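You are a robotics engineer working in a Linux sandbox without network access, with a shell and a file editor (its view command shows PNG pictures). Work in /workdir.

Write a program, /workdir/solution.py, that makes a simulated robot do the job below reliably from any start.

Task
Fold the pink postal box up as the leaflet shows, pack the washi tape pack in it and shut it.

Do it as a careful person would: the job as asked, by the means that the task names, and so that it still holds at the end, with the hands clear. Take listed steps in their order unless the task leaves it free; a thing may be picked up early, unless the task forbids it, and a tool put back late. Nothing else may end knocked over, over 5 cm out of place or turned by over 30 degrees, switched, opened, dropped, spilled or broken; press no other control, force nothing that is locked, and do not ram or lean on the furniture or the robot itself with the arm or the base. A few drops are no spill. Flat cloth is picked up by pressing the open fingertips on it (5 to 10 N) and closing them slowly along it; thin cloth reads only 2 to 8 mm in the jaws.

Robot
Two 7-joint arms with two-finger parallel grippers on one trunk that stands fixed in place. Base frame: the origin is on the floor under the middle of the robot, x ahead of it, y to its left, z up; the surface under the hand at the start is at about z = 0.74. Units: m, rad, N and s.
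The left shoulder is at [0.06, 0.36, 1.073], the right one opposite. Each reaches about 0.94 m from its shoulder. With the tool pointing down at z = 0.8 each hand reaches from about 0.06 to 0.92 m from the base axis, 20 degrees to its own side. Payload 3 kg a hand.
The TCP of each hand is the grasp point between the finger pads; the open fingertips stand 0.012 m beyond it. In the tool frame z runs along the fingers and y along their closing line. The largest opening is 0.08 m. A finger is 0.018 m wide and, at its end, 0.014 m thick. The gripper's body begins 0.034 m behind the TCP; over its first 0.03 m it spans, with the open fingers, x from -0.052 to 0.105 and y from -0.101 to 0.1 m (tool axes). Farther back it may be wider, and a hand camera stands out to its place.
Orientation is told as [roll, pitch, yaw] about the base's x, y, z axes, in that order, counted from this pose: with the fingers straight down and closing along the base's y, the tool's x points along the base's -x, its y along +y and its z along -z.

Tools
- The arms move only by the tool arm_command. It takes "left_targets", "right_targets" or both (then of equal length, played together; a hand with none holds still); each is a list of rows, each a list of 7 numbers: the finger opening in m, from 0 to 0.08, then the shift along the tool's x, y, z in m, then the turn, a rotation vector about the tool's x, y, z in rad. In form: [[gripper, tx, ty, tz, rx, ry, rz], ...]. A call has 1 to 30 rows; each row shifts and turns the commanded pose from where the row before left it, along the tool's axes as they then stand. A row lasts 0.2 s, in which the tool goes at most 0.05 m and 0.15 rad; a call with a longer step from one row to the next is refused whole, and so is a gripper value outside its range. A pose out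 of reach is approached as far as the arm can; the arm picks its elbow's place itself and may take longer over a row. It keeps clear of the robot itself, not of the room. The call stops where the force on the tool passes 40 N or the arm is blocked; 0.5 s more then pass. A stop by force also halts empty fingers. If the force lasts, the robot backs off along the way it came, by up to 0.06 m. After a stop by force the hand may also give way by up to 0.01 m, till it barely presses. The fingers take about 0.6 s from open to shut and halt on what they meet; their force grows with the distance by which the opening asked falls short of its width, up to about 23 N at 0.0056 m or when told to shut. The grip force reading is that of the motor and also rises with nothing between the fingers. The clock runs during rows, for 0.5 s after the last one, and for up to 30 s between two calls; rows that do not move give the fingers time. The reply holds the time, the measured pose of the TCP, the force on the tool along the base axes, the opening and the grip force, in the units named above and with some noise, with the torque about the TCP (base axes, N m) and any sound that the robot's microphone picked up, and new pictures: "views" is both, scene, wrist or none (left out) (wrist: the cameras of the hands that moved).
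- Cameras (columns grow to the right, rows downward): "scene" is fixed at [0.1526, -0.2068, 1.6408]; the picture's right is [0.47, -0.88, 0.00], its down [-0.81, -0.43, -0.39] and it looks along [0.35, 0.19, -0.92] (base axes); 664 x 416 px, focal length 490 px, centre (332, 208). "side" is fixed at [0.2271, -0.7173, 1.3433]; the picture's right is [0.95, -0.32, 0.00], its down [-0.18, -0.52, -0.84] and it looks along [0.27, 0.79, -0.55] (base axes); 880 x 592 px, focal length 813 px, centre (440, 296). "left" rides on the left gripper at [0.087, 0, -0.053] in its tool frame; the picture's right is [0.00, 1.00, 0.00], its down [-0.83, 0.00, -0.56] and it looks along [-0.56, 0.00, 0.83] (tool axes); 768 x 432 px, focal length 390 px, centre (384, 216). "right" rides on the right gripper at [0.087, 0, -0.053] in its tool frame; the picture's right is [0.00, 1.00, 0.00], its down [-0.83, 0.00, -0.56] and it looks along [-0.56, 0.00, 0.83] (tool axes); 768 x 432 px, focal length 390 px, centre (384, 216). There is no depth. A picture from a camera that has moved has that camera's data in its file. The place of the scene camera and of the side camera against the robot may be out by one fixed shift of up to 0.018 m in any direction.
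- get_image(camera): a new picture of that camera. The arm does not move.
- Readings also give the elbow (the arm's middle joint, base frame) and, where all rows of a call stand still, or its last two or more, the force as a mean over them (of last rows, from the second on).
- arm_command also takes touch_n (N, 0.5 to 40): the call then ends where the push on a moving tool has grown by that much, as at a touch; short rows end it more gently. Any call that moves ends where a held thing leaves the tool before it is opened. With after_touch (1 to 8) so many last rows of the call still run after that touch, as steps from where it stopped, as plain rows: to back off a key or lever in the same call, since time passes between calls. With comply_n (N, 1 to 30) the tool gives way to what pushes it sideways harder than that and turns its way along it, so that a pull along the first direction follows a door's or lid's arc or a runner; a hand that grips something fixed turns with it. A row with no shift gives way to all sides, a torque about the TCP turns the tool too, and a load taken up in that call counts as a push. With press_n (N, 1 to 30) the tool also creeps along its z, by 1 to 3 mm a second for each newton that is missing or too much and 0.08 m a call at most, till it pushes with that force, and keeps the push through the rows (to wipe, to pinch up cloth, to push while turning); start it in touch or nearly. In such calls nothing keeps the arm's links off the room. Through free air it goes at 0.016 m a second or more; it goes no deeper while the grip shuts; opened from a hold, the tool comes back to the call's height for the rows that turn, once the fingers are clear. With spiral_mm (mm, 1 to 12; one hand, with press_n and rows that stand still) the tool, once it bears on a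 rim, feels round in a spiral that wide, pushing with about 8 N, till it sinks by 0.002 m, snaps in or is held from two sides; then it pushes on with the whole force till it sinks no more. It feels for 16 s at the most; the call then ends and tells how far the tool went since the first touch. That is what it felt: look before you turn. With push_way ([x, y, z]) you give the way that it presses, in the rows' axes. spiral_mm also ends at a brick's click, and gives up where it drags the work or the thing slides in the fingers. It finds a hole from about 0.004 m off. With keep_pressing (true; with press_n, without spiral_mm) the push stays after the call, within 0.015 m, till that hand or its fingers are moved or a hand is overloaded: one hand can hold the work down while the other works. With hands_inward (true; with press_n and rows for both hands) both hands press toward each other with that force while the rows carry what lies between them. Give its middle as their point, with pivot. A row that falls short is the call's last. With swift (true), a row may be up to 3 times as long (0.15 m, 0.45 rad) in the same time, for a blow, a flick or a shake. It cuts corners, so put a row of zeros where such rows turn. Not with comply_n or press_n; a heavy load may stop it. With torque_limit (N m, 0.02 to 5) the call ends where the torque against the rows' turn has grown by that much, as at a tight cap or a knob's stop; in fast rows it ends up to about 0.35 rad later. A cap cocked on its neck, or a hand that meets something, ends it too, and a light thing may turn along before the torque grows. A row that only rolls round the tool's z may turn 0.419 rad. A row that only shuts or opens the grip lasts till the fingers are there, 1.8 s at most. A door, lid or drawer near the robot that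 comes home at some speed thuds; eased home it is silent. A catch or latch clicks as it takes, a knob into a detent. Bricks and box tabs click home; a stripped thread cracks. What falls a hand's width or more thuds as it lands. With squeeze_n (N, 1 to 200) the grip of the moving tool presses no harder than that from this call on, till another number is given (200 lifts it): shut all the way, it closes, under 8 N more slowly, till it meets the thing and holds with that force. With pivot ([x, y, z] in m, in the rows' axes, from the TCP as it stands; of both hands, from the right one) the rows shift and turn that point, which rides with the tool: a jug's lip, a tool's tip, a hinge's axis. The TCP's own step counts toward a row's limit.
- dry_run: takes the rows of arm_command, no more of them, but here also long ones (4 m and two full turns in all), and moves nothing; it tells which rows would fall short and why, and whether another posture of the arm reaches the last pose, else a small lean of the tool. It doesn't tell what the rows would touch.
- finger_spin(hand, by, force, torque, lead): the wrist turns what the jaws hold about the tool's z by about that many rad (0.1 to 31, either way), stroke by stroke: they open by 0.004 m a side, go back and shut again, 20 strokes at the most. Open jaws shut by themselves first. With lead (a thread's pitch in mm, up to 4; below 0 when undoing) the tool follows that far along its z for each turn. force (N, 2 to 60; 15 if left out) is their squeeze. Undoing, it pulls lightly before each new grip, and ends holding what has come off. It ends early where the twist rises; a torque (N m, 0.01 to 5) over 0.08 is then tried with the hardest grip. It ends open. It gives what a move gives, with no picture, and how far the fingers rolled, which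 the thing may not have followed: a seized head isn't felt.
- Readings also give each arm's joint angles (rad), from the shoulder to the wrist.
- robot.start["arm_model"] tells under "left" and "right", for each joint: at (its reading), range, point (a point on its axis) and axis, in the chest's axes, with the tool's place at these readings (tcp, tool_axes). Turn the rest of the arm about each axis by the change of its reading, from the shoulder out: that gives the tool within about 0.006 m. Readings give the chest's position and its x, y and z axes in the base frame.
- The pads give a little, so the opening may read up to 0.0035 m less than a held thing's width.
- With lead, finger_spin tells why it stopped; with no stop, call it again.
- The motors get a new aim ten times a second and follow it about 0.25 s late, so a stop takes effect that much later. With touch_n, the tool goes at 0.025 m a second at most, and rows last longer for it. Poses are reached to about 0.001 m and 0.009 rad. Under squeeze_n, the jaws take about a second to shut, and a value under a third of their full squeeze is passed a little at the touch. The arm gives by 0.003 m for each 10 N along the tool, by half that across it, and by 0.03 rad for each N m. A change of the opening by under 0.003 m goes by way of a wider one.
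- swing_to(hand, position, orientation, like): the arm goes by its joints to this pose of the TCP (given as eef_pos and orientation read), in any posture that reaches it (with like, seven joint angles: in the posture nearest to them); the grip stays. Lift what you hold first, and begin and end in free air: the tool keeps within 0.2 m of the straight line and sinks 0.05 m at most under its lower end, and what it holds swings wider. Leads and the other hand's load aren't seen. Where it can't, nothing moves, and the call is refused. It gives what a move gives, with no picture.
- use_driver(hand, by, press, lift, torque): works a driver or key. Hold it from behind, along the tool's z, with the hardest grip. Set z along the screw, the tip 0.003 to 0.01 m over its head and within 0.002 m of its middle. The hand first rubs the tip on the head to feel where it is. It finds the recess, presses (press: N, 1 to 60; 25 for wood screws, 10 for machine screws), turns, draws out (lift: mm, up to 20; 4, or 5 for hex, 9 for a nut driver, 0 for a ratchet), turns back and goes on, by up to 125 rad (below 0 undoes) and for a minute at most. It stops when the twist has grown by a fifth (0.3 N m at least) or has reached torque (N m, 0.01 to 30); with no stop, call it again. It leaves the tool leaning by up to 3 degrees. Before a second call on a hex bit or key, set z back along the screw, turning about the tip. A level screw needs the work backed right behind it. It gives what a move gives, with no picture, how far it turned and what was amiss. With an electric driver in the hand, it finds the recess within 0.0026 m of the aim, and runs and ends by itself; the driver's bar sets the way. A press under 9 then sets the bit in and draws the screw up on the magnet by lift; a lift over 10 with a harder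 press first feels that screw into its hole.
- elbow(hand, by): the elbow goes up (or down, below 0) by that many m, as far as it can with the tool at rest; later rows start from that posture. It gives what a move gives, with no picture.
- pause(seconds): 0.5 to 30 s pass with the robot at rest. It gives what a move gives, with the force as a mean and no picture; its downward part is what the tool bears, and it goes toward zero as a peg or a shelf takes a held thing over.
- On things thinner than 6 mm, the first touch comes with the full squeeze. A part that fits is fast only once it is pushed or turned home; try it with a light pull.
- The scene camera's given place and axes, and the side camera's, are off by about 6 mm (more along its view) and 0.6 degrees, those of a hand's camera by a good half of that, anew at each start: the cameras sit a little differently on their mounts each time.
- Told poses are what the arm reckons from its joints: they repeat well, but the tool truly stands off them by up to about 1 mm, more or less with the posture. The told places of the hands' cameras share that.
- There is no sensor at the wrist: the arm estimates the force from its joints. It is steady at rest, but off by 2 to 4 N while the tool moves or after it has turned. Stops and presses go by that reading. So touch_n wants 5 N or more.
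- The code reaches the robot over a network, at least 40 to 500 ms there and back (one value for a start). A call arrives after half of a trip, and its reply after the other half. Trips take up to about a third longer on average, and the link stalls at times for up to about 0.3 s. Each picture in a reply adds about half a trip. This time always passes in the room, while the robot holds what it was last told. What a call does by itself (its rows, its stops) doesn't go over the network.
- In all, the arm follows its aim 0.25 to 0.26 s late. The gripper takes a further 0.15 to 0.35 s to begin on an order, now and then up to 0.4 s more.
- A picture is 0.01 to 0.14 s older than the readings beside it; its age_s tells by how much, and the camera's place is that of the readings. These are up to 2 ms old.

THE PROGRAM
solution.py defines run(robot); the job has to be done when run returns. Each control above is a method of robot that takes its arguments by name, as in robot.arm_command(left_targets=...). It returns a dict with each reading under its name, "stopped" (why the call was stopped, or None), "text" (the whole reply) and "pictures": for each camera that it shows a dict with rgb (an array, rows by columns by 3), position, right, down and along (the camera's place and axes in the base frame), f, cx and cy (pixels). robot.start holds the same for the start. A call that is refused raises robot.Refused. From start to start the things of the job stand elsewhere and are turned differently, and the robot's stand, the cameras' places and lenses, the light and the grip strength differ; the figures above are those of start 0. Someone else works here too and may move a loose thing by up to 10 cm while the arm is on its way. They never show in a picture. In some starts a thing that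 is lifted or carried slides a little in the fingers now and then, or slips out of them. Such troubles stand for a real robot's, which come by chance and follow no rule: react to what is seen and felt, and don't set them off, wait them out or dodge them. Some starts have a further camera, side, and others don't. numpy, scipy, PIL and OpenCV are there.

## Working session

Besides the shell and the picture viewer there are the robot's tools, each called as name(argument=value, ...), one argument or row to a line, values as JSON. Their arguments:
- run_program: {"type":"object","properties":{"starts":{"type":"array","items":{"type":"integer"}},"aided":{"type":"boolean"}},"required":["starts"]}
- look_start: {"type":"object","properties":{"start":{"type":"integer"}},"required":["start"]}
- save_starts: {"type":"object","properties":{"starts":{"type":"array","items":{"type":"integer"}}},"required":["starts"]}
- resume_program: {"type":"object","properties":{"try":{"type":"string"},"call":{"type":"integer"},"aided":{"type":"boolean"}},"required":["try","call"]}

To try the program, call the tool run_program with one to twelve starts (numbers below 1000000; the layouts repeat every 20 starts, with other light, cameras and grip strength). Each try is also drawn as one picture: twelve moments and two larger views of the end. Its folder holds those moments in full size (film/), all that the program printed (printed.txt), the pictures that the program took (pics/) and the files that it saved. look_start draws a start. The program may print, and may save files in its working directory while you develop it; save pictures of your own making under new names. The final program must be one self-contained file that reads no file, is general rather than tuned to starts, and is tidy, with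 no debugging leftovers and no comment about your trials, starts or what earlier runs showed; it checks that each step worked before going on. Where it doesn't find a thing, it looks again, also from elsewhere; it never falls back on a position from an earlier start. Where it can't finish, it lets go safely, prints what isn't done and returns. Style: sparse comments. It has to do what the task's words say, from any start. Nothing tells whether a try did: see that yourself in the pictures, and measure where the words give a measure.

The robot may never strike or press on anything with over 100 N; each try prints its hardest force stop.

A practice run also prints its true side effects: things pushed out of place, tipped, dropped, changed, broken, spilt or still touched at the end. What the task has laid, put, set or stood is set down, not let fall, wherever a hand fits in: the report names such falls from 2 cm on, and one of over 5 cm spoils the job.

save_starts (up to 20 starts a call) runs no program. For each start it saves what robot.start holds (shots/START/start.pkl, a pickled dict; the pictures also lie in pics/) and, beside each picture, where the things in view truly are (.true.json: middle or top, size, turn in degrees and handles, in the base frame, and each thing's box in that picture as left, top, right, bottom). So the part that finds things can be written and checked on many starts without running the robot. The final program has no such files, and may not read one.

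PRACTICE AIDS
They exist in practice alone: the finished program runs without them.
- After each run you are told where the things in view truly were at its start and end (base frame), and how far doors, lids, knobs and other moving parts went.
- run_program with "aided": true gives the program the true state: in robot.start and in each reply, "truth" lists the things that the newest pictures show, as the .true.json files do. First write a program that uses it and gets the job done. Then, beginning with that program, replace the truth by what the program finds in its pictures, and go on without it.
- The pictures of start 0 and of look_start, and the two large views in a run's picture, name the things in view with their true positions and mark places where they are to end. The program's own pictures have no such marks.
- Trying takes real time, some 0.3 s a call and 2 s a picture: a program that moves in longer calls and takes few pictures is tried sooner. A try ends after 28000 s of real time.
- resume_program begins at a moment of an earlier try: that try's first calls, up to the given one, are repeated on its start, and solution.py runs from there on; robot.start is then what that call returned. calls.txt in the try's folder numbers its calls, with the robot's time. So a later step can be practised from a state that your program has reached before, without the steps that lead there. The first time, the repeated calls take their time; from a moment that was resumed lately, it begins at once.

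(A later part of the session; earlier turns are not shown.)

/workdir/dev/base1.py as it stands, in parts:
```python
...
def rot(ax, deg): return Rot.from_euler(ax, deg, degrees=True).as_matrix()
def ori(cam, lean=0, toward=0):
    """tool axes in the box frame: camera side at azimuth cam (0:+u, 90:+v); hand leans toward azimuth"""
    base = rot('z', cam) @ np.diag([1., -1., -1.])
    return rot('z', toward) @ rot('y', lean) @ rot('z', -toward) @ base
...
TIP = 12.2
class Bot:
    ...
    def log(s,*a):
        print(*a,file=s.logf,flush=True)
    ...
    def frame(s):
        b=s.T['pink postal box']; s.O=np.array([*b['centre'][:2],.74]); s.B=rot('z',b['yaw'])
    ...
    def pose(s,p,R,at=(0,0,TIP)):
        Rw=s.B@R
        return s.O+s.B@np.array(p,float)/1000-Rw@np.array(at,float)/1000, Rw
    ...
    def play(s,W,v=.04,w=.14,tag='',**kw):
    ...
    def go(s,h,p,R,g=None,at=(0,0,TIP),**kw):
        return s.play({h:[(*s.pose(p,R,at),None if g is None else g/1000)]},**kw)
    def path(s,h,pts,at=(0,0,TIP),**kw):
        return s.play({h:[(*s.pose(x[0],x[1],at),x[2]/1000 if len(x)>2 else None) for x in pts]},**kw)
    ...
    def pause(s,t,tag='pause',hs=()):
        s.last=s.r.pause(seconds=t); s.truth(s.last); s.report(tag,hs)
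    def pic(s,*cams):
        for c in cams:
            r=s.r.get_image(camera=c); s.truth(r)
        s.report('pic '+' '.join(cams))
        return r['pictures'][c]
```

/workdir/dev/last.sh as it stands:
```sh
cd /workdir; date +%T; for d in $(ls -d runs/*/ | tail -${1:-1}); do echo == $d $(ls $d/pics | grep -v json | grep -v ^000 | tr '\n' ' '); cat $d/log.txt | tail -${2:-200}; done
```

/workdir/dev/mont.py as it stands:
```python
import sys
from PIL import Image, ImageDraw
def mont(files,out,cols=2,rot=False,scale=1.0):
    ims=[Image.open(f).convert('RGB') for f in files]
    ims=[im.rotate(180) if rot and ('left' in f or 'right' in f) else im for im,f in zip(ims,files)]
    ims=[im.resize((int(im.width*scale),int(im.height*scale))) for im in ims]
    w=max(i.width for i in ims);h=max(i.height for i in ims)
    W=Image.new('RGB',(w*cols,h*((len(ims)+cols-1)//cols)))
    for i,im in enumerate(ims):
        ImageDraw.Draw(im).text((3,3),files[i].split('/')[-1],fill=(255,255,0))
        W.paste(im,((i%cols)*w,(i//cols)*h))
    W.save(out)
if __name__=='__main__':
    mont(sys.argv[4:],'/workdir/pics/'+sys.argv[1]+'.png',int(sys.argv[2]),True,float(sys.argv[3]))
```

run_program(
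  starts=[10],
  aided=true,
)

```text
start 10: the program ran to its end; ended at 189 s after 54 calls; force stops 0; side effects: post box is still touched; picture: runs/008_start10/film.png
truly, at the start (base frame, m): pink postal box middle [0.424, -0.123, 0.741], turned -102.0 degrees; washi tape pack middle [0.556, 0.122, 0.75], turned -12.0 degrees; pink postal box inside top [0.428, -0.124, 0.742], turned -102.0 degrees; pink postal box right lid wing middle [0.555, -0.254, 0.741], turned to 0.0 degrees (shut 90.0, open 0.0); pink postal box right back ear middle [0.474, -0.248, 0.741], turned to 0.0 degrees (shut 90.0, open 0.0); pink postal box right inner wall middle [0.388, -0.286, 0.741], turned to 0.0 degrees (shut 90.0, open 0.0); pink postal box right wall top middle [0.394, -0.261, 0.741], turned to 0.0 degrees (shut 90.0, open 0.0); pink postal box right outer wall middle [0.399, -0.235, 0.741], turned to 0.0 degrees (shut 90.0, open 0.0); pink postal box lid middle [0.574, -0.156, 0.741], turned to -0.0 degrees (shut 90.0, open 0.0); letter peg middle [0.525, -0.5, 0.767], turned -90.0 degrees; pink postal box back wall middle [0.5, -0.139, 0.741], turned to -0.0 degrees (shut 90.0, open 0.0); letter peg middle [0.47, -0.5, 0.767], turned -90.0 degrees; letter peg middle [0.58, -0.5, 0.767], turned -90.0 degrees; pink postal box tuck flap middle [0.646, -0.171, 0.741], turned to -0.0 degrees (shut 90.0, open 0.0); letter rack middle [0.525, -0.5, 0.75], turned -90.0 degrees; pink postal box left inner wall middle [0.459, 0.04, 0.741], turned to 0.0 degrees (shut 90.0, open 0.0)
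truly, at the end (base frame, m): pink postal box middle [0.425, -0.125, 0.741], turned -102.0 degrees; washi tape pack middle [0.556, 0.122, 0.75], turned -12.0 degrees; pink postal box inside top [0.429, -0.126, 0.742], turned -102.0 degrees; pink postal box back wall middle [0.501, -0.141, 0.741], turned to 0.0 degrees (shut 90.0, open 0.0); pink postal box front wall middle [0.35, -0.108, 0.741], turned to -0.0 degrees (shut 90.0, open 0.0); pink postal box right outer wall middle [0.401, -0.237, 0.741], turned to 0.0 degrees (shut 90.0, open 0.0); pink postal box left outer wall middle [0.45, -0.012, 0.741], turned to 0.0 degrees (shut 90.0, open 0.0); pink postal box right back ear middle [0.476, -0.25, 0.741], turned to 0.0 degrees (shut 90.0, open 0.0); pink postal box left back ear middle [0.523, -0.032, 0.741], turned to 0.0 degrees (shut 90.0, open 0.0); pink postal box lid middle [0.576, -0.157, 0.741], turned to -0.0 degrees (shut 90.0, open 0.0); pink postal box left front ear middle [0.375, 0.0, 0.741], turned to 0.0 degrees (shut 90.0, open 0.0); pink postal box right front ear middle [0.327, -0.218, 0.741], turned to 0.0 degrees (shut 90.0, open 0.0); pink postal box right wall top middle [0.395, -0.263, 0.741], turned to -0.0 degrees (shut 90.0, open 0.0); pink postal box left wall top middle [0.455, 0.013, 0.741], turned to -0.0 degrees (shut 90.0, open 0.0); pink postal box right lid wing middle [0.557, -0.256, 0.741], turned to -0.0 degrees (shut 90.0, open 0.0); pink postal box left lid wing middle [0.599, -0.06, 0.741], turned to -0.0 degrees (shut 90.0, open 0.0)
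truly, parts that move: pink postal box right lid wing turns from 90 (shut) to 0 (open) degrees: 0 at the start, 0 to 0 on the way, -0 at the end; pink postal box right back ear turns from 90 (shut) to 0 (open) degrees: 0 at the start, 0 to 0 on the way, 0 at the end; pink postal box right inner wall turns from 90 (shut) to 0 (open) degrees: 0 at the start, 0 to 0 on the way, 0 at the end; pink postal box right wall top turns from 90 (shut) to 0 (open) degrees: 0 at the start, 0 to 0 on the way, -0 at the end; pink postal box right outer wall turns from 90 (shut) to 0 (open) degrees: 0 at the start, 0 to 0 on the way, 0 at the end; pink postal box lid turns from 90 (shut) to 0 (open) degrees: -0 at the start, -0 to -0 on the way, -0 at the end; pink postal box back wall turns from 90 (shut) to 0 (open) degrees: -0 at the start, -0 to -0 on the way, 0 at the end; pink postal box tuck flap turns from 90 (shut) to 0 (open) degrees: -0 at the start, -0 to -0 on the way, -0 at the end
```

```bash
sh /workdir/dev/last.sh
```

```text
00:24:16
== runs/008_start10/ 002_right.png 032_side.png 049_side.png 064_side.png 074_right.png 075_side.png
[3] r[ 40.2 -70.3 150.1] e[ 0.2 -0.4 0.1] F[-0.6 -0.1 0.5] g80.0 |box[0. 0. 1.] -102/0
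[3] pic right |box[0. 0. 1.] -102/0
[6] r[ 0.5 -125.3 60. ] e[ 0.4 -0.5 0. ] F[ 0.2 -0.8 0.4] g50.0 |box[0. 0. 1.] -102/0
[10] l[-200.3 110.1 199.6] e[-0.3 0.2 -0.4] F[-1.3 1.8 -1.1] g80.0 |box[0. 0. 1.] -102/0
[13] l[-99.6 80. 99.8] e[ 0.4 -0. -0.2] F[-0.4 3.1 -2.7] g80.0 |box[0. 0. 1.] -102/0
[14] l[-0.2 20.5 7. ] e[-0.1 0.4 -0. ] F[ 1.5 1.9 -2.2] g80.0 |box[0. 0. 1.] -102/0
[20] l[ 0.5 20.1 4.1] e[ 0.5 -0.1 9.1] F[-5. -2.7 23. ] g80.0 |box[0. 0. 1.] -102/0
[21] r[ 0.1 -124.6 58.9] e[0. 0. 0.] F[ 0.6 -0.2 -0.2] g50.0 |box[0. 0. 1.] -102/0 !!right hand out of reach, approached as far as the arm can: row 1 (row 1: the arm would meet the other arm; short by 0.009 m and 0.0 rad)
[67] rest r[ -0. -124.5 57.3] e[ -0. -11.8 57.3] F[-0.6 -0. 0.4] g50.0 |box[1. 1. 1.] -102/0
[70] r[ -0. -124.5 57.3] e[ -0. -17.3 57.3] F[-0.5 1.3 -0.1] g50.0 |box[1. 1. 1.] -102/0
[72] top15 r[ -0. -124.5 57.3] e[ -0. -18.9 45.7] F[0.2 0.2 0. ] g50.0 |box[1. 1. 1.] -102/0
[74] top30 r[ -0. -124.5 57.3] e[ -0. -23.4 34.8] F[-0.2 -0.4 -0.6] g50.0 |box[1. 1. 1.] -102/0
[76] top45 r[ -0. -124.5 57.3] e[ -0. -30.5 25.5] F[ 0.5 -0.3 -0.4] g50.0 |box[1. 1. 1.] -102/0
[78] back r[ 0.6 -148.6 57.3] e[ 0.6 -29.9 25.3] F[ 0.2 0.4 -1.3] g50.0 |box[1. 1. 1.] -102/0
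[78] pic side |box[1. 1. 1.] -102/0
[80] r[ -0.1 -148.8 30.3] e[ -0.1 -30.5 26. ] F[ 0.6 1.1 -1.6] g50.0 |box[1. 1. 1.] -102/0
[82] a9 r[ 0.1 -136.8 30. ] e[ 0.1 -30.6 25.6] F[-0.3 0.5 -1.6] g50.0 |box[1. 1. 1.] -102/0
[83] a20 r[ 0.3 -132.6 37. ] e[ 0.2 -30.6 25.5] F[ 0. 0.3 -0.1] g50.0 |box[1. 1. 1.] -102/0
[84] a30 r[ 0.1 -126.6 42.4] e[ 0.1 -29.8 25.7] F[ 0.5 0.4 -0.5] g50.0 |box[1. 1. 1.] -102/0
[85] a45 r[ 0.7 -118.6 48.5] e[ 0.7 -30. 25.3] F[-0. 0.6 -2.2] g50.0 |box[1. 1. 1.] -102/0
[86] a60 r[ 0.4 -109.7 53.4] e[ 0.3 -30.3 25.9] F[-1.3 1.6 -1.1] g50.0 |box[1. 1. 1.] -102/0
[87] a75 r[ 0.4 -100.7 56.4] e[ 0.4 -30.2 25.4] F[ 1.4 0.7 -3.5] g50.0 |box[1. 1. 1.] -102/0
[88] a90 r[ 0.1 -90.8 57.7] e[ 0.1 -30.1 25.6] F[ 1. 0.4 -2.3] g50.0 |box[1. 1. 1.] -102/0
[99] pause r[ 0. -90.9 57.8] e[ 0. -30.2 25.7] F[ 1.1 1. -1.9] g50.0 |box[1. 1. 1.] -102/0
[100] a75 r[ -0.1 -100.6 56.9] e[ -0. -30.2 25.8] F[-0.2 1.9 -3.1] g50.0 |box[1. 1. 1.] -102/0
[102] a60 r[ 0.9 -109.6 53.4] e[ 0.8 -30.2 25.9] F[ 0.7 2.5 -3.5] g50.0 |box[1. 1. 1.] -102/0
[103] a45 r[ 0.5 -117.7 48. ] e[ 0.5 -30.6 26.2] F[-0.9 1.7 -2.2] g50.0 |box[1. 1. 1.] -102/0
[104] a30 r[ -0.2 -123.7 39.9] e[ -0.2 -30.3 25.2] F[ 0.6 1.1 -0.1] g50.0 |box[1. 1. 1.] -102/0
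[104] pic side |box[1. 1. 1.] -102/0
[108] top90 r[ 0.4 -90.4 57.4] e[ 0.4 -29.7 25.3] F[-0.2 0.2 -1.5] g50.0 |box[1. 1. 1.] -102/0
[110] pause r[ 0.2 -90.8 57.5] e[ 0.2 -30.1 25.4] F[ 0.1 0.3 -1.9] g50.0 |box[2. 1. 1.] -102/0
[113] back r[ 0.3 -123.2 40.7] e[ 0.3 -29.8 26. ] F[ 1.4 2.1 -0.6] g50.0 |box[2. 1. 1.] -102/0
[117] top110 r[ -0.1 -78.6 55. ] e[ -0.1 -30.4 24.8] F[ 1.3 0.1 -1. ] g50.0 |box[2. 1. 1.] -102/0
[119] pause r[ 0.3 -78.7 55.5] e[ 0.3 -30.5 25.3] F[ 0.1 0.7 -1.4] g50.0 |box[2. 1. 1.] -102/0
[123] back r[ -0.1 -123.6 40.2] e[ -0.1 -30.3 25.4] F[ 0.6 2.2 -1.3] g50.0 |box[2. 1. 1.] -102/0
[128] top130 r[ -0. -67.4 49.7] e[ 0. -30.1 25.4] F[-0.9 0.1 -1.1] g50.0 |box[2. 1. 1.] -102/0
[130] pause r[ 0.1 -67.5 49.7] e[ 0.1 -30.2 25.4] F[ 0.2 0. -1.5] g50.0 |box[2. 1. 1.] -102/0
[135] back r[ 0.5 -123.7 39.1] e[ 0.5 -30.4 24.3] F[ 0.6 0.7 -1.2] g50.0 |box[2. 1. 1.] -102/0
[140] top150 r[ -0.2 -59.7 40.6] e[ -0.2 -30.3 25.4] F[ 0.3 0.6 -0.9] g50.0 |box[2. 1. 1.] -102/0
[140] pic side |box[2. 1. 1.] -102/0
[142] pause r[ -0.1 -59.8 40.6] e[ -0.1 -30.4 25.4] F[-0.2 1.3 -0.8] g50.0 |box[2. 1. 1.] -102/0
[148] back r[ 0.1 -123.5 39.4] e[ 0.1 -30.2 24.6] F[ 0.8 2.2 -1.3] g50.0 |box[2. 1. 1.] -102/0
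[155] top165 r[ -0.3 -56.5 33.4] e[ -0.3 -30.7 26.6] F[-0. 0.2 -1. ] g50.0 |box[2. 1. 1.] -102/0
[156] pause r[ -0.4 -56.7 33.6] e[ -0.4 -30.9 26.8] F[ 0. 0.9 -0.8] g50.0 |box[2. 1. 1.] -102/0
[163] back r[ -0.3 -124.8 39.3] e[ -0.3 -31.6 24.5] F[-0. 1.9 -1.3] g50.0 |box[2. 1. 1.] -102/0
[189] pause |box[2. 1. 1.] -102/0
[189] pic right side |box[2. 1. 1.] -102/0
```

```bash
cd /workdir/runs/008_start10; python3 /workdir/dev/mont.py m1 2 1 pics/032_side.png $(ls film/* | sed -n 5p) pics/064_side.png $(ls film/* | sed -n 9p)
```

```text
(no output)
```

View /workdir/pics/m1.png

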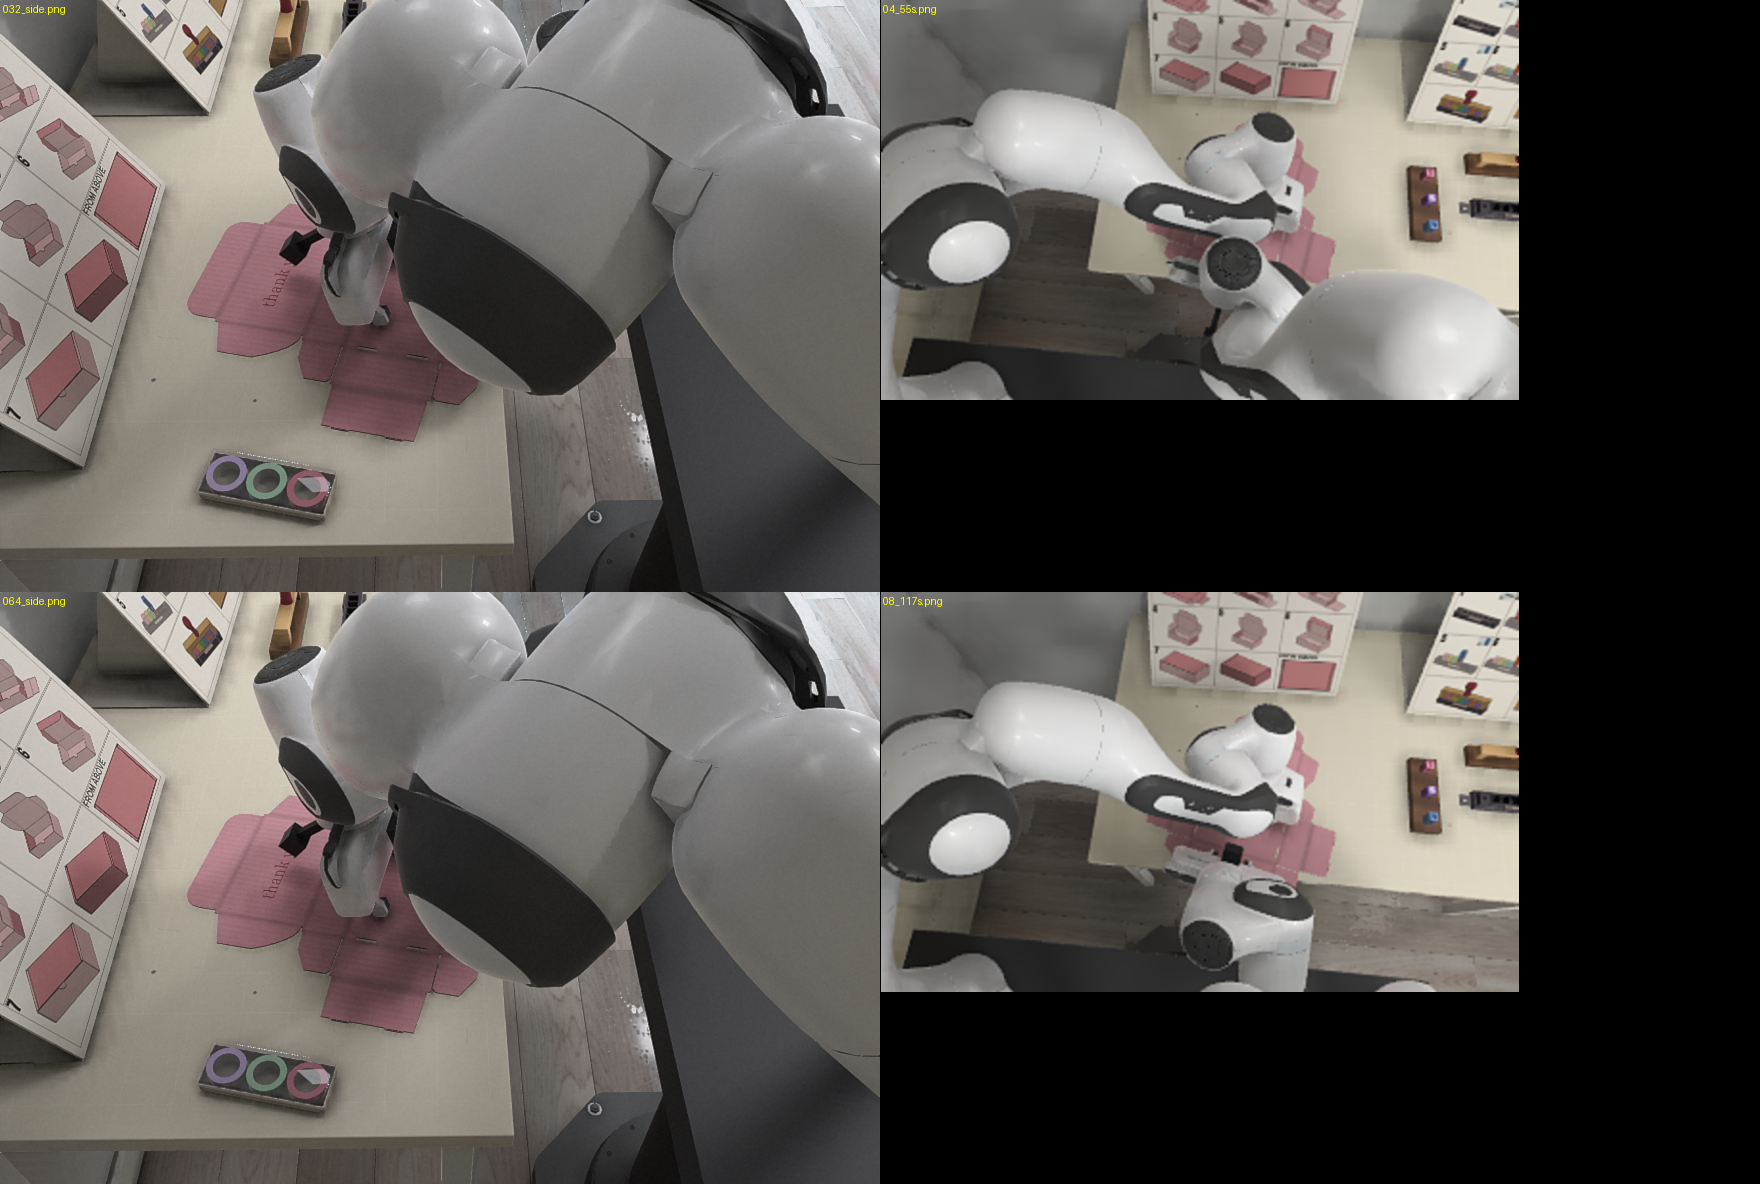

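```bash
cd /workdir; 
cat dev/base1.py > solution.py; cat >> solution.py <<'EOF'
def run(robot):
    b=Bot(robot); b.O=np.array([.45,-.1,.74]); b.B=rot('z',-90)
    def both(pl,Rl,pr,Rq,**k): return b.play({L:[b.pose(pl,Rl)],Rr:[b.pose(pr,Rq)]},**k)
    for name,Rl,Rq in (('AA',ori(-90),ori(-90)),('AB',ori(-90),ori(0)),('BB',ori(180),ori(0)),('B20B0',ori(180,20,180),ori(0)),('B20B20',ori(180,20,180),ori(0,20,0)),('B20B35',ori(180,20,180),ori(0,35,0)),('B45B45',ori(180,45,180),ori(0,45,0)),('B20A',ori(180,20,180),ori(-90))):
        both((-170,0,150),Rl,(170,0,150),Rq)
        both((0,0,150),Rl,(260,0,150),Rq)
        d=b.R[Rr].T@np.array([0,.009,0])
        r=robot.dry_run(right_targets=[[.08,*map(float,d),0,0,0]]*28)
        b.log(name,r['text'][:300], list(r.keys()))
        b.log(b.last['left_joint angles'],b.last['right_joint angles'])
    both((-300,0,250),ori(-90),(170,0,150),ori(-90))
    b.frame()
    b.go(Rr,(0,40,100),ori(-90)); b.pic('right')
    b.go(Rr,(0,40,4),ori(-90))
    b.go(Rr,(0,40,0),ori(-90),v=.0005)
    for k in range(1,5):
        b.go(Rr,(10*k,40,0),ori(-90+25*k),v=.01,w=.08)
    b.go(Rr,(40,40,20),ori(10))
    b.pic('scene')
EOF
```

```text
(no output)
```

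run_program(
  starts=[10],
  aided=true,
)

```text
start 10: the program ran to its end; ended at 56 s after 35 calls; force stops 0; side effects: none; picture: runs/009_start10/film.png
truly, at the start (base frame, m): pink postal box middle [0.424, -0.123, 0.741], turned -102.0 degrees; washi tape pack middle [0.556, 0.122, 0.75], turned -12.0 degrees; pink postal box inside top [0.428, -0.124, 0.742], turned -102.0 degrees; pink postal box right lid wing middle [0.555, -0.254, 0.741], turned to 0.0 degrees (shut 90.0, open 0.0); pink postal box right back ear middle [0.474, -0.248, 0.741], turned to 0.0 degrees (shut 90.0, open 0.0); pink postal box right inner wall middle [0.388, -0.286, 0.741], turned to 0.0 degrees (shut 90.0, open 0.0); pink postal box right wall top middle [0.394, -0.261, 0.741], turned to 0.0 degrees (shut 90.0, open 0.0); pink postal box right outer wall middle [0.399, -0.235, 0.741], turned to 0.0 degrees (shut 90.0, open 0.0); pink postal box lid middle [0.574, -0.156, 0.741], turned to -0.0 degrees (shut 90.0, open 0.0); letter peg middle [0.525, -0.5, 0.767], turned -90.0 degrees; pink postal box back wall middle [0.5, -0.139, 0.741], turned to -0.0 degrees (shut 90.0, open 0.0); letter peg middle [0.47, -0.5, 0.767], turned -90.0 degrees; letter peg middle [0.58, -0.5, 0.767], turned -90.0 degrees; pink postal box tuck flap middle [0.646, -0.171, 0.741], turned to -0.0 degrees (shut 90.0, open 0.0); letter rack middle [0.525, -0.5, 0.75], turned -90.0 degrees; pink postal box left inner wall middle [0.459, 0.04, 0.741], turned to 0.0 degrees (shut 90.0, open 0.0)
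truly, at the end (base frame, m): pink postal box middle [0.419, -0.141, 0.741], turned -95.0 degrees; washi tape pack middle [0.556, 0.122, 0.75], turned -12.0 degrees; pink postal box inside top [0.423, -0.141, 0.742], turned -95.0 degrees; pink postal box back wall middle [0.496, -0.148, 0.741], turned to -0.0 degrees (shut 90.0, open 0.0); pink postal box right back ear middle [0.484, -0.259, 0.741], turned to 0.1 degrees (shut 90.0, open 0.0); pink postal box right outer wall middle [0.408, -0.255, 0.741], turned to 0.0 degrees (shut 90.0, open 0.0); pink postal box front wall middle [0.342, -0.134, 0.741], turned to 0.1 degrees (shut 90.0, open 0.0); pink postal box lid middle [0.572, -0.155, 0.741], turned to 0.0 degrees (shut 90.0, open 0.0); pink postal box right wall top middle [0.406, -0.282, 0.741], turned to -0.0 degrees (shut 90.0, open 0.0); pink postal box right lid wing middle [0.565, -0.255, 0.741], turned to 0.1 degrees (shut 90.0, open 0.0); pink postal box right front ear middle [0.333, -0.245, 0.741], turned to 0.0 degrees (shut 90.0, open 0.0); pink postal box left back ear middle [0.505, -0.037, 0.741], turned to 0.1 degrees (shut 90.0, open 0.0); pink postal box right inner wall middle [0.404, -0.307, 0.741], turned to -0.0 degrees (shut 90.0, open 0.0); pink postal box left outer wall middle [0.43, -0.027, 0.741], turned to 0.0 degrees (shut 90.0, open 0.0); pink postal box left wall top middle [0.432, 0.0, 0.741], turned to -0.0 degrees (shut 90.0, open 0.0); pink postal box left lid wing middle [0.584, -0.056, 0.741], turned to 0.1 degrees (shut 90.0, open 0.0)
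truly, parts that move: pink postal box right lid wing turns from 90 (shut) to 0 (open) degrees: 0 at the start, 0 to 0.1 on the way, 0.1 at the end; pink postal box right back ear turns from 90 (shut) to 0 (open) degrees: 0 at the start, 0 to 0.1 on the way, 0.1 at the end; pink postal box right inner wall turns from 90 (shut) to 0 (open) degrees: 0 at the start, 0 to 0 on the way, -0 at the end; pink postal box right wall top turns from 90 (shut) to 0 (open) degrees: 0 at the start, 0 to 0 on the way, -0 at the end; pink postal box right outer wall turns from 90 (shut) to 0 (open) degrees: 0 at the start, 0 to 0.1 on the way, 0 at the end; pink postal box lid turns from 90 (shut) to 0 (open) degrees: -0 at the start, -0 to -0 on the way, 0 at the end; pink postal box back wall turns from 90 (shut) to 0 (open) degrees: -0 at the start, -0 to -0 on the way, -0 at the end; pink postal box tuck flap turns from 90 (shut) to 0 (open) degrees: -0 at the start, -0 to -0 on the way, -0 at the end
```

```bash
sh /workdir/dev/last.sh | grep -v ' l\[.* r\['; tail -3 /workdir/runs/009*/calls.txt
```

```text
00:25:12
== runs/009_start10/ 034_right.png 044_scene.png
AA right hand would fall short: row 19, 20, 21, 22, 23, 24, 25, 26, 27, 28 (row 19: the arm would meet the other arm; short by 0.009 m and 0.0 rad; no clear posture reaches the last pose from here) ['stopped', 'text', 'right hand would fall short', 'truth', 'pictures']
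[0.618, 0.394, 0.26, 2.012, -0.148, 0.756, 0.969] [-0.01, -0.148, 0.012, 2.756, 0.005, 0.534, -0.002]
AB right hand would fall short: row 19, 20, 21, 22, 23, 24, 25, 26, 27, 28 (row 19: the arm would meet the other arm; short by 0.007 m and 0.0 rad; no clear posture reaches the last pose from here) ['stopped', 'text', 'right hand would fall short', 'truth', 'pictures']
[0.613, 0.396, 0.265, 2.011, -0.152, 0.756, 0.97] [0.131, -0.152, -0.14, 2.758, -0.038, 0.532, -1.543]
BB right hand would fall short: row 19, 20, 21, 22, 23, 24, 25, 26, 27, 28 (row 19: the arm would meet the other arm; short by 0.009 m and 0.0 rad; no clear posture reaches the last pose from here) ['stopped', 'text', 'right hand would fall short', 'truth', 'pictures']
[0.436, 0.421, 0.45, 2.011, -0.264, 0.766, -0.524] [0.131, -0.152, -0.14, 2.758, -0.038, 0.532, -1.543]
B20B0 right hand would fall short: row 26, 27, 28 (row 26: the arm would meet the other arm; short by 0.007 m and 0.0 rad; no clear posture reaches the last pose from here; it does with the tool turned by [0.192, -0.192, 0.0] rad about the base axes) ['stopped', 'text', 'right hand would fall short', 'truth', 'pictures']
[0.286, 0.372, 0.557, 2.222, 0.138, 0.354, -0.909] [0.133, -0.148, -0.141, 2.756, -0.038, 0.532, -1.543]
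B20B20 every row is in reach ['stopped', 'text', 'every row is in reach', 'truth', 'pictures']
[0.264, 0.377, 0.574, 2.22, 0.117, 0.354, -0.895] [0.215, -0.12, -0.318, 2.709, 0.527, 0.654, -2.107]
B20B35 every row is in reach ['stopped', 'text', 'every row is in reach', 'truth', 'pictures']
[0.237, 0.38, 0.599, 2.224, 0.099, 0.349, -0.885] [0.194, -0.047, -0.407, 2.637, 0.798, 0.871, -2.407]
B45B45 every row is in reach ['stopped', 'text', 'every row is in reach', 'truth', 'pictures']
[-0.3, 0.71, 1.162, 2.332, 0.627, -0.021, -1.618] [0.145, 0.03, -0.44, 2.587, 0.915, 1.045, -2.555]
B20A right hand would fall short: row 26, 27, 28 (row 26: the arm would meet the other arm; short by 0.008 m and 0.0 rad; no clear posture reaches the last pose from here; it does with the tool turned by [0.367, 0.367, 0.0] rad about the base axes) ['stopped', 'text', 'right hand would fall short', 'truth', 'pictures']
[0.169, 0.398, 0.663, 2.225, 0.023, 0.349, -0.829] [-0.089, -0.15, 0.096, 2.754, 0.024, 0.538, -0.016]
[42] r[ -0.7 39.1 100. ] e[-0.7 -0.9 0. ] F[ 0.6 -0.2 1.1] g80.0 |box[0. 0. 1.] -102/0
[42] pic right |box[0. 0. 1.] -102/0
[44] r[-0.6 40.1 3.8] e[-0.7 0.1 -0.2] F[0.2 0.2 1. ] g80.0 |box[0. 0. 1.] -102/0
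[46] r[-0.3 39.9 2.4] e[-0.3 -0.1 2.4] F[ 2.1 -0.2 5.6] g79.8 |box[0. 0. 1.] -102/0
[48] r[10.2 39.3 2.4] e[ 0.2 -0.7 2.4] F[ 0.1 -1.3 8.3] g80.0 |box[ 3. -0. 1.] -100/0
[50] r[19.1 39.9 2.4] e[-0.9 -0.2 2.4] F[-3.2 -0.6 5.8] g79.8 |box[ 8. -1. 1.] -99/0
[52] r[29.7 40. 2.4] e[-0.4 -0.1 2.4] F[0.6 0.2 8.1] g80.0 |box[13. -0. 1.] -97/0
[54] r[39.4 39.7 2.3] e[-0.6 -0.3 2.3] F[-2.1 -1.6 8.6] g79.8 |box[19. -1. 1.] -95/0
[55] r[40. 39.6 19.9] e[ 0. -0.4 -0.1] F[0.7 0.2 0.7] g80.0 |box[19. -1. 1.] -95/0
[55] pic scene |box[19. -1. 1.] -95/0
33 54.2 s arm_command
34 55.2 s arm_command
35 55.4 s get_image
```

```bash
cd /workdir; 
cat dev/base1.py > solution.py; cat >> solution.py <<'EOF'
def run(robot):
    b=Bot(robot); b.frame()
    b.go(Rr,(0,40,100),ori(-90)); b.pic('right')
    for lean,z in ((15,2),(15,-2),(-30,3)):
        b.frame()
        b.go(Rr,(0,40,8),ori(-90,lean,-90))
        b.go(Rr,(0,40,z),ori(-90,lean,-90),v=.0005)
        b.go(Rr,(20,40,z),ori(-90,lean,-90),v=.005)
        b.go(Rr,(20,40,z),ori(-70,lean,-70),w=.05)
        b.go(Rr,(20,40,20),ori(-70,lean,-70))
    b.pic('scene')
EOF
```

```text
(no output)
```

run_program(
  starts=[10],
  aided=true,
)

```text
start 10: the program ran to its end; ended at 34 s after 18 calls; force stops 1, the hardest at 40 N; side effects: none; picture: runs/010_start10/film.png
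truly, at the start (base frame, m): pink postal box middle [0.424, -0.123, 0.741], turned -102.0 degrees; washi tape pack middle [0.556, 0.122, 0.75], turned -12.0 degrees; pink postal box inside top [0.428, -0.124, 0.742], turned -102.0 degrees; pink postal box right lid wing middle [0.555, -0.254, 0.741], turned to 0.0 degrees (shut 90.0, open 0.0); pink postal box right back ear middle [0.474, -0.248, 0.741], turned to 0.0 degrees (shut 90.0, open 0.0); pink postal box right inner wall middle [0.388, -0.286, 0.741], turned to 0.0 degrees (shut 90.0, open 0.0); pink postal box right wall top middle [0.394, -0.261, 0.741], turned to 0.0 degrees (shut 90.0, open 0.0); pink postal box right outer wall middle [0.399, -0.235, 0.741], turned to 0.0 degrees (shut 90.0, open 0.0); pink postal box lid middle [0.574, -0.156, 0.741], turned to -0.0 degrees (shut 90.0, open 0.0); letter peg middle [0.525, -0.5, 0.767], turned -90.0 degrees; pink postal box back wall middle [0.5, -0.139, 0.741], turned to -0.0 degrees (shut 90.0, open 0.0); letter peg middle [0.47, -0.5, 0.767], turned -90.0 degrees; letter peg middle [0.58, -0.5, 0.767], turned -90.0 degrees; pink postal box tuck flap middle [0.646, -0.171, 0.741], turned to -0.0 degrees (shut 90.0, open 0.0); letter rack middle [0.525, -0.5, 0.75], turned -90.0 degrees; pink postal box left inner wall middle [0.459, 0.04, 0.741], turned to 0.0 degrees (shut 90.0, open 0.0)
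truly, at the end (base frame, m): pink postal box middle [0.419, -0.158, 0.741], turned -95.0 degrees; washi tape pack middle [0.556, 0.122, 0.75], turned -12.0 degrees; pink postal box inside top [0.423, -0.158, 0.742], turned -95.0 degrees; pink postal box back wall middle [0.497, -0.164, 0.741], turned to 0.0 degrees (shut 90.0, open 0.0); pink postal box right back ear middle [0.486, -0.275, 0.741], turned to 0.1 degrees (shut 90.0, open 0.0); pink postal box lid middle [0.573, -0.171, 0.741], turned to 0.0 degrees (shut 90.0, open 0.0); pink postal box right outer wall middle [0.41, -0.273, 0.741], turned to 0.1 degrees (shut 90.0, open 0.0); pink postal box front wall middle [0.342, -0.152, 0.741], turned to 0.1 degrees (shut 90.0, open 0.0); pink postal box left back ear middle [0.504, -0.053, 0.741], turned to 0.3 degrees (shut 90.0, open 0.0); pink postal box left outer wall middle [0.429, -0.043, 0.741], turned to 0.0 degrees (shut 90.0, open 0.0); pink postal box right wall top middle [0.408, -0.299, 0.741], turned to -0.0 degrees (shut 90.0, open 0.0); pink postal box right lid wing middle [0.567, -0.27, 0.741], turned to 0.1 degrees (shut 90.0, open 0.0); pink postal box left wall top middle [0.431, -0.017, 0.741], turned to 0.0 degrees (shut 90.0, open 0.0); pink postal box left lid wing middle [0.583, -0.071, 0.741], turned to 0.1 degrees (shut 90.0, open 0.0); pink postal box right front ear middle [0.335, -0.263, 0.741], turned to 0.0 degrees (shut 90.0, open 0.0); pink postal box right inner wall middle [0.406, -0.325, 0.741], turned to -0.0 degrees (shut 90.0, open 0.0)
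truly, parts that move: pink postal box right lid wing turns from 90 (shut) to 0 (open) degrees: 0 at the start, 0 to 0.1 on the way, 0.1 at the end; pink postal box right back ear turns from 90 (shut) to 0 (open) degrees: 0 at the start, 0 to 0.1 on the way, 0.1 at the end; pink postal box right inner wall turns from 90 (shut) to 0 (open) degrees: 0 at the start, 0 to 0 on the way, -0 at the end; pink postal box right wall top turns from 90 (shut) to 0 (open) degrees: 0 at the start, 0 to 0 on the way, -0 at the end; pink postal box right outer wall turns from 90 (shut) to 0 (open) degrees: 0 at the start, 0 to 0.1 on the way, 0.1 at the end; pink postal box lid turns from 90 (shut) to 0 (open) degrees: -0 at the start, -0 to -0 on the way, 0 at the end; pink postal box back wall turns from 90 (shut) to 0 (open) degrees: -0 at the start, -0 to -0 on the way, 0 at the end; pink postal box tuck flap turns from 90 (shut) to 0 (open) degrees: -0 at the start, -0 to -0 on the way, -0 at the end
```

```bash
sh /workdir/dev/last.sh
```

```text
00:25:51
== runs/010_start10/ 002_right.png 023_scene.png
[2] r[ -0.2 39.5 100.1] e[-0.2 -0.5 0.1] F[0.7 1.1 0.8] g80.0 |box[0. 0. 1.] -102/0
[2] pic right |box[0. 0. 1.] -102/0
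[4] r[ 0.1 39.9 8.8] e[ 0.1 -0. 0.8] F[ 0.3 -0.3 -0.9] g80.0 |box[0. 0. 1.] -102/0
[7] r[-0. 39.8 4.5] e[-0. -0.1 2.5] F[-0.1 0.4 4.1] g80.0 |box[0. 0. 1.] -102/0
[9] r[19.7 39.4 4.3] e[-0.3 -0.6 2.3] F[-2.6 0.7 6.9] g80.0 |box[ 9. -0. 1.] -102/0
[11] r[20.4 39.4 4.5] e[ 0.4 -0.6 2.5] F[-1. 0.1 4.2] g80.0 |box[12. -2. 1.] -99/0
[12] r[20.9 40.2 20.2] e[0.9 0.1 0.2] F[ 0.5 -0.1 -1.8] g80.0 |box[12. -2. 1.] -99/0
[13] r[ 0.6 40.1 8.6] e[0.6 0.1 0.6] F[ 0.3 1.5 -0.5] g80.0 |box[0. 0. 1.] -99/0
[18] r[ 0.3 40. 4.1] e[0.3 0.1 6.1] F[ 3. -3.9 15.4] g80.0 |box[0. 0. 1.] -99/0
[20] r[ 6.5 40.3 4.5] e[0. 0. 0.] F[ 0.7 0.7 -0.1] g80.0 |box[4. 1. 1.] -99/0 !!stopped in row 4 (right hand): the force on the tool passed its limit at 40 N (the readings are from after the stop); the commanded pose is now the measured one
[22] r[18.2 39.5 4.1] e[-1.8 -0.6 6.1] F[-2.1 -1.3 18. ] g79.6 |box[10. 3. 1.] -97/0
[23] r[20.5 40.3 19.6] e[ 0.4 0.3 -0.4] F[ 2.1 1.2 -1.2] g80.0 |box[11. 2. 1.] -97/0
[25] r[ 0.1 39.8 7.8] e[ 0.1 -0.1 -0.2] F[-0.4 -1.3 1.3] g80.0 |box[0. 0. 1.] -97/0
[28] r[ 0.3 39.8 6.9] e[ 0.3 -0.2 3.9] F[ 1.4 -6.2 15.2] g80.0 |box[0. 0. 1.] -97/0
[30] r[17.8 40.6 6.8] e[-2.1 0.5 3.8] F[-5.3 -1.4 12.7] g79.8 |box[11. 1. 1.] -97/0
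[32] r[20.4 41.9 6.9] e[0.4 1.9 3.9] F[ 1.8 -1.3 13.3] g80.0 |box[13. 2. 1.] -95/0
[33] r[19.8 40. 19.9] e[-0.2 -0. -0.1] F[ 0.8 -2. 1.2] g80.0 |box[13. 1. 1.] -95/0
[33] pic scene |box[13. 1. 1.] -95/0
```

```bash
cd /workdir; 
cat dev/base1.py > solution.py; cat >> solution.py <<'EOF'
def run(robot):
    b=Bot(robot); b.frame()
    b.go(Rr,(40,-70,150),ori(0),g=43)
    b.pic('right')
    R=ori(0,-40,0)
    b.go(L,(-350,0,250),ori(-90))
    for u in (78,83,84.5,86,87.5):
        b.go(Rr,(u-6.6,0,10),R)
        b.go(Rr,(u-6.6,0,4.5),R,v=.0005,tag=f'slot {u}')
        b.go(Rr,(u-6.6,0,10),R)
    b.frame()
    H,F=Rr,L
    RH=ori(-90,38,90); RF=ori(-90)
    b.go(H,(20,15,60),RH,g=80)
    b.go(H,(20,15,10),RH)
    b.go(H,(20,15,0),RH,v=.0005)
    at=(-8.7,0,TIP)
    b.go(F,(-200,-116,100),RF,at=at,g=0)
    b.go(F,(-30,-116,60),RF,at=at,g=0)
    def arc(a,r): return (-30,-53.5-r*np.cos(np.radians(a)),r*np.sin(np.radians(a)))
    b.go(F,(-30,-104,2.5),RF,at=at,v=.01)
    b.go(F,(-30,-104,0),RF,at=at,v=.0003,tag='rest')
    b.go(F,(-30,-98.5,0),RF,at=at,v=.0005)
    for top in (15,30,45):
        b.path(F,[(arc(a,44.5),RF) for a in np.arange(top-10,top+1,5)],at=at,tag=f'top{top}',v=.003)
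    b.go(F,(-30,-110,32),RF,at=at,v=.01,tag='back')
    b.pic('side')
    def Ra(a): return ori(-90,np.interp(a,[10,40,100,170],[18,30,35,18]),-90)
    b.go(F,(-30,-110,7),Ra(0),at=at,v=.01)
    for a,r in ((9,45),(20,43),(30,41),(45,39),(60,37),(75,37),(90,37)):
        b.go(F,arc(a,r),Ra(a),at=at,v=.005,tag=f'a{a}')
    b.pause(10,hs=[F])
    for a in (75,60,45,30):
        b.go(F,arc(a,37),Ra(a),at=at,v=.005,tag=f'a{a}')
    b.pic('side')
    for top in (90,110,130,150,165):
        b.path(F,[(arc(a,37),Ra(a)) for a in np.arange(30,top+1,5)],at=at,tag=f'top{top}')
        if top==150: b.pic('side')
        b.pause(1,hs=[F])
        b.path(F,[(arc(a,37),Ra(a)) for a in np.arange(top,29,-5)],at=at,tag=f'back')
    b.pause(25)
    b.pic('right','side')
EOF
```

```text
(no output)
```

run_program(
  starts=[10],
  aided=true,
)

```text
start 10: the program ran to its end; ended at 170 s after 64 calls; force stops 1, the hardest at 40 N; side effects: post box is still touched; picture: runs/011_start10/film.png
truly, at the start (base frame, m): pink postal box middle [0.424, -0.123, 0.741], turned -102.0 degrees; washi tape pack middle [0.556, 0.122, 0.75], turned -12.0 degrees; pink postal box inside top [0.428, -0.124, 0.742], turned -102.0 degrees; pink postal box right lid wing middle [0.555, -0.254, 0.741], turned to 0.0 degrees (shut 90.0, open 0.0); pink postal box right back ear middle [0.474, -0.248, 0.741], turned to 0.0 degrees (shut 90.0, open 0.0); pink postal box right inner wall middle [0.388, -0.286, 0.741], turned to 0.0 degrees (shut 90.0, open 0.0); pink postal box right wall top middle [0.394, -0.261, 0.741], turned to 0.0 degrees (shut 90.0, open 0.0); pink postal box right outer wall middle [0.399, -0.235, 0.741], turned to 0.0 degrees (shut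 90.0, open 0.0); pink postal box lid middle [0.574, -0.156, 0.741], turned to -0.0 degrees (shut 90.0, open 0.0); letter peg middle [0.525, -0.5, 0.767], turned -90.0 degrees; pink postal box back wall middle [0.5, -0.139, 0.741], turned to -0.0 degrees (shut 90.0, open 0.0); letter peg middle [0.47, -0.5, 0.767], turned -90.0 degrees; letter peg middle [0.58, -0.5, 0.767], turned -90.0 degrees; pink postal box tuck flap middle [0.646, -0.171, 0.741], turned to -0.0 degrees (shut 90.0, open 0.0); letter rack middle [0.525, -0.5, 0.75], turned -90.0 degrees; pink postal box left inner wall middle [0.459, 0.04, 0.741], turned to 0.0 degrees (shut 90.0, open 0.0)
truly, at the end (base frame, m): pink postal box middle [0.426, -0.124, 0.741], turned -103.0 degrees; washi tape pack middle [0.556, 0.122, 0.75], turned -12.0 degrees; pink postal box inside top [0.429, -0.125, 0.742], turned -103.0 degrees; pink postal box front wall middle [0.35, -0.107, 0.741], turned to 0.1 degrees (shut 90.0, open 0.0); pink postal box back wall middle [0.501, -0.141, 0.741], turned to 0.0 degrees (shut 90.0, open 0.0); pink postal box left front ear middle [0.376, 0.001, 0.741], turned to -0.0 degrees (shut 90.0, open 0.0); pink postal box right outer wall middle [0.4, -0.236, 0.741], turned to 0.0 degrees (shut 90.0, open 0.0); pink postal box right back ear middle [0.475, -0.25, 0.741], turned to 0.0 degrees (shut 90.0, open 0.0); pink postal box right wall top middle [0.395, -0.262, 0.741], turned to -0.0 degrees (shut 90.0, open 0.0); pink postal box right front ear middle [0.327, -0.216, 0.741], turned to 0.0 degrees (shut 90.0, open 0.0); pink postal box lid middle [0.576, -0.158, 0.741], turned to -0.0 degrees (shut 90.0, open 0.0); pink postal box left outer wall middle [0.451, -0.012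, 0.741], turned to 0.0 degrees (shut 90.0, open 0.0); pink postal box left back ear middle [0.524, -0.032, 0.741], turned to 0.0 degrees (shut 90.0, open 0.0); pink postal box right inner wall middle [0.389, -0.287, 0.741], turned to -0.0 degrees (shut 90.0, open 0.0); pink postal box left wall top middle [0.457, 0.014, 0.741], turned to -0.0 degrees (shut 90.0, open 0.0); pink postal box right lid wing middle [0.556, -0.256, 0.741], turned to 0.0 degrees (shut 90.0, open 0.0)
truly, parts that move: pink postal box right lid wing turns from 90 (shut) to 0 (open) degrees: 0 at the start, 0 to 0 on the way, 0 at the end; pink postal box right back ear turns from 90 (shut) to 0 (open) degrees: 0 at the start, 0 to 0 on the way, 0 at the end; pink postal box right inner wall turns from 90 (shut) to 0 (open) degrees: 0 at the start, 0 to 0 on the way, -0 at the end; pink postal box right wall top turns from 90 (shut) to 0 (open) degrees: 0 at the start, 0 to 0 on the way, -0 at the end; pink postal box right outer wall turns from 90 (shut) to 0 (open) degrees: 0 at the start, 0 to 0 on the way, 0 at the end; pink postal box lid turns from 90 (shut) to 0 (open) degrees: -0 at the start, -0 to -0 on the way, -0 at the end; pink postal box back wall turns from 90 (shut) to 0 (open) degrees: -0 at the start, -0 to -0 on the way, 0 at the end; pink postal box tuck flap turns from 90 (shut) to 0 (open) degrees: -0 at the start, -0 to -0 on the way, -0 at the end
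```

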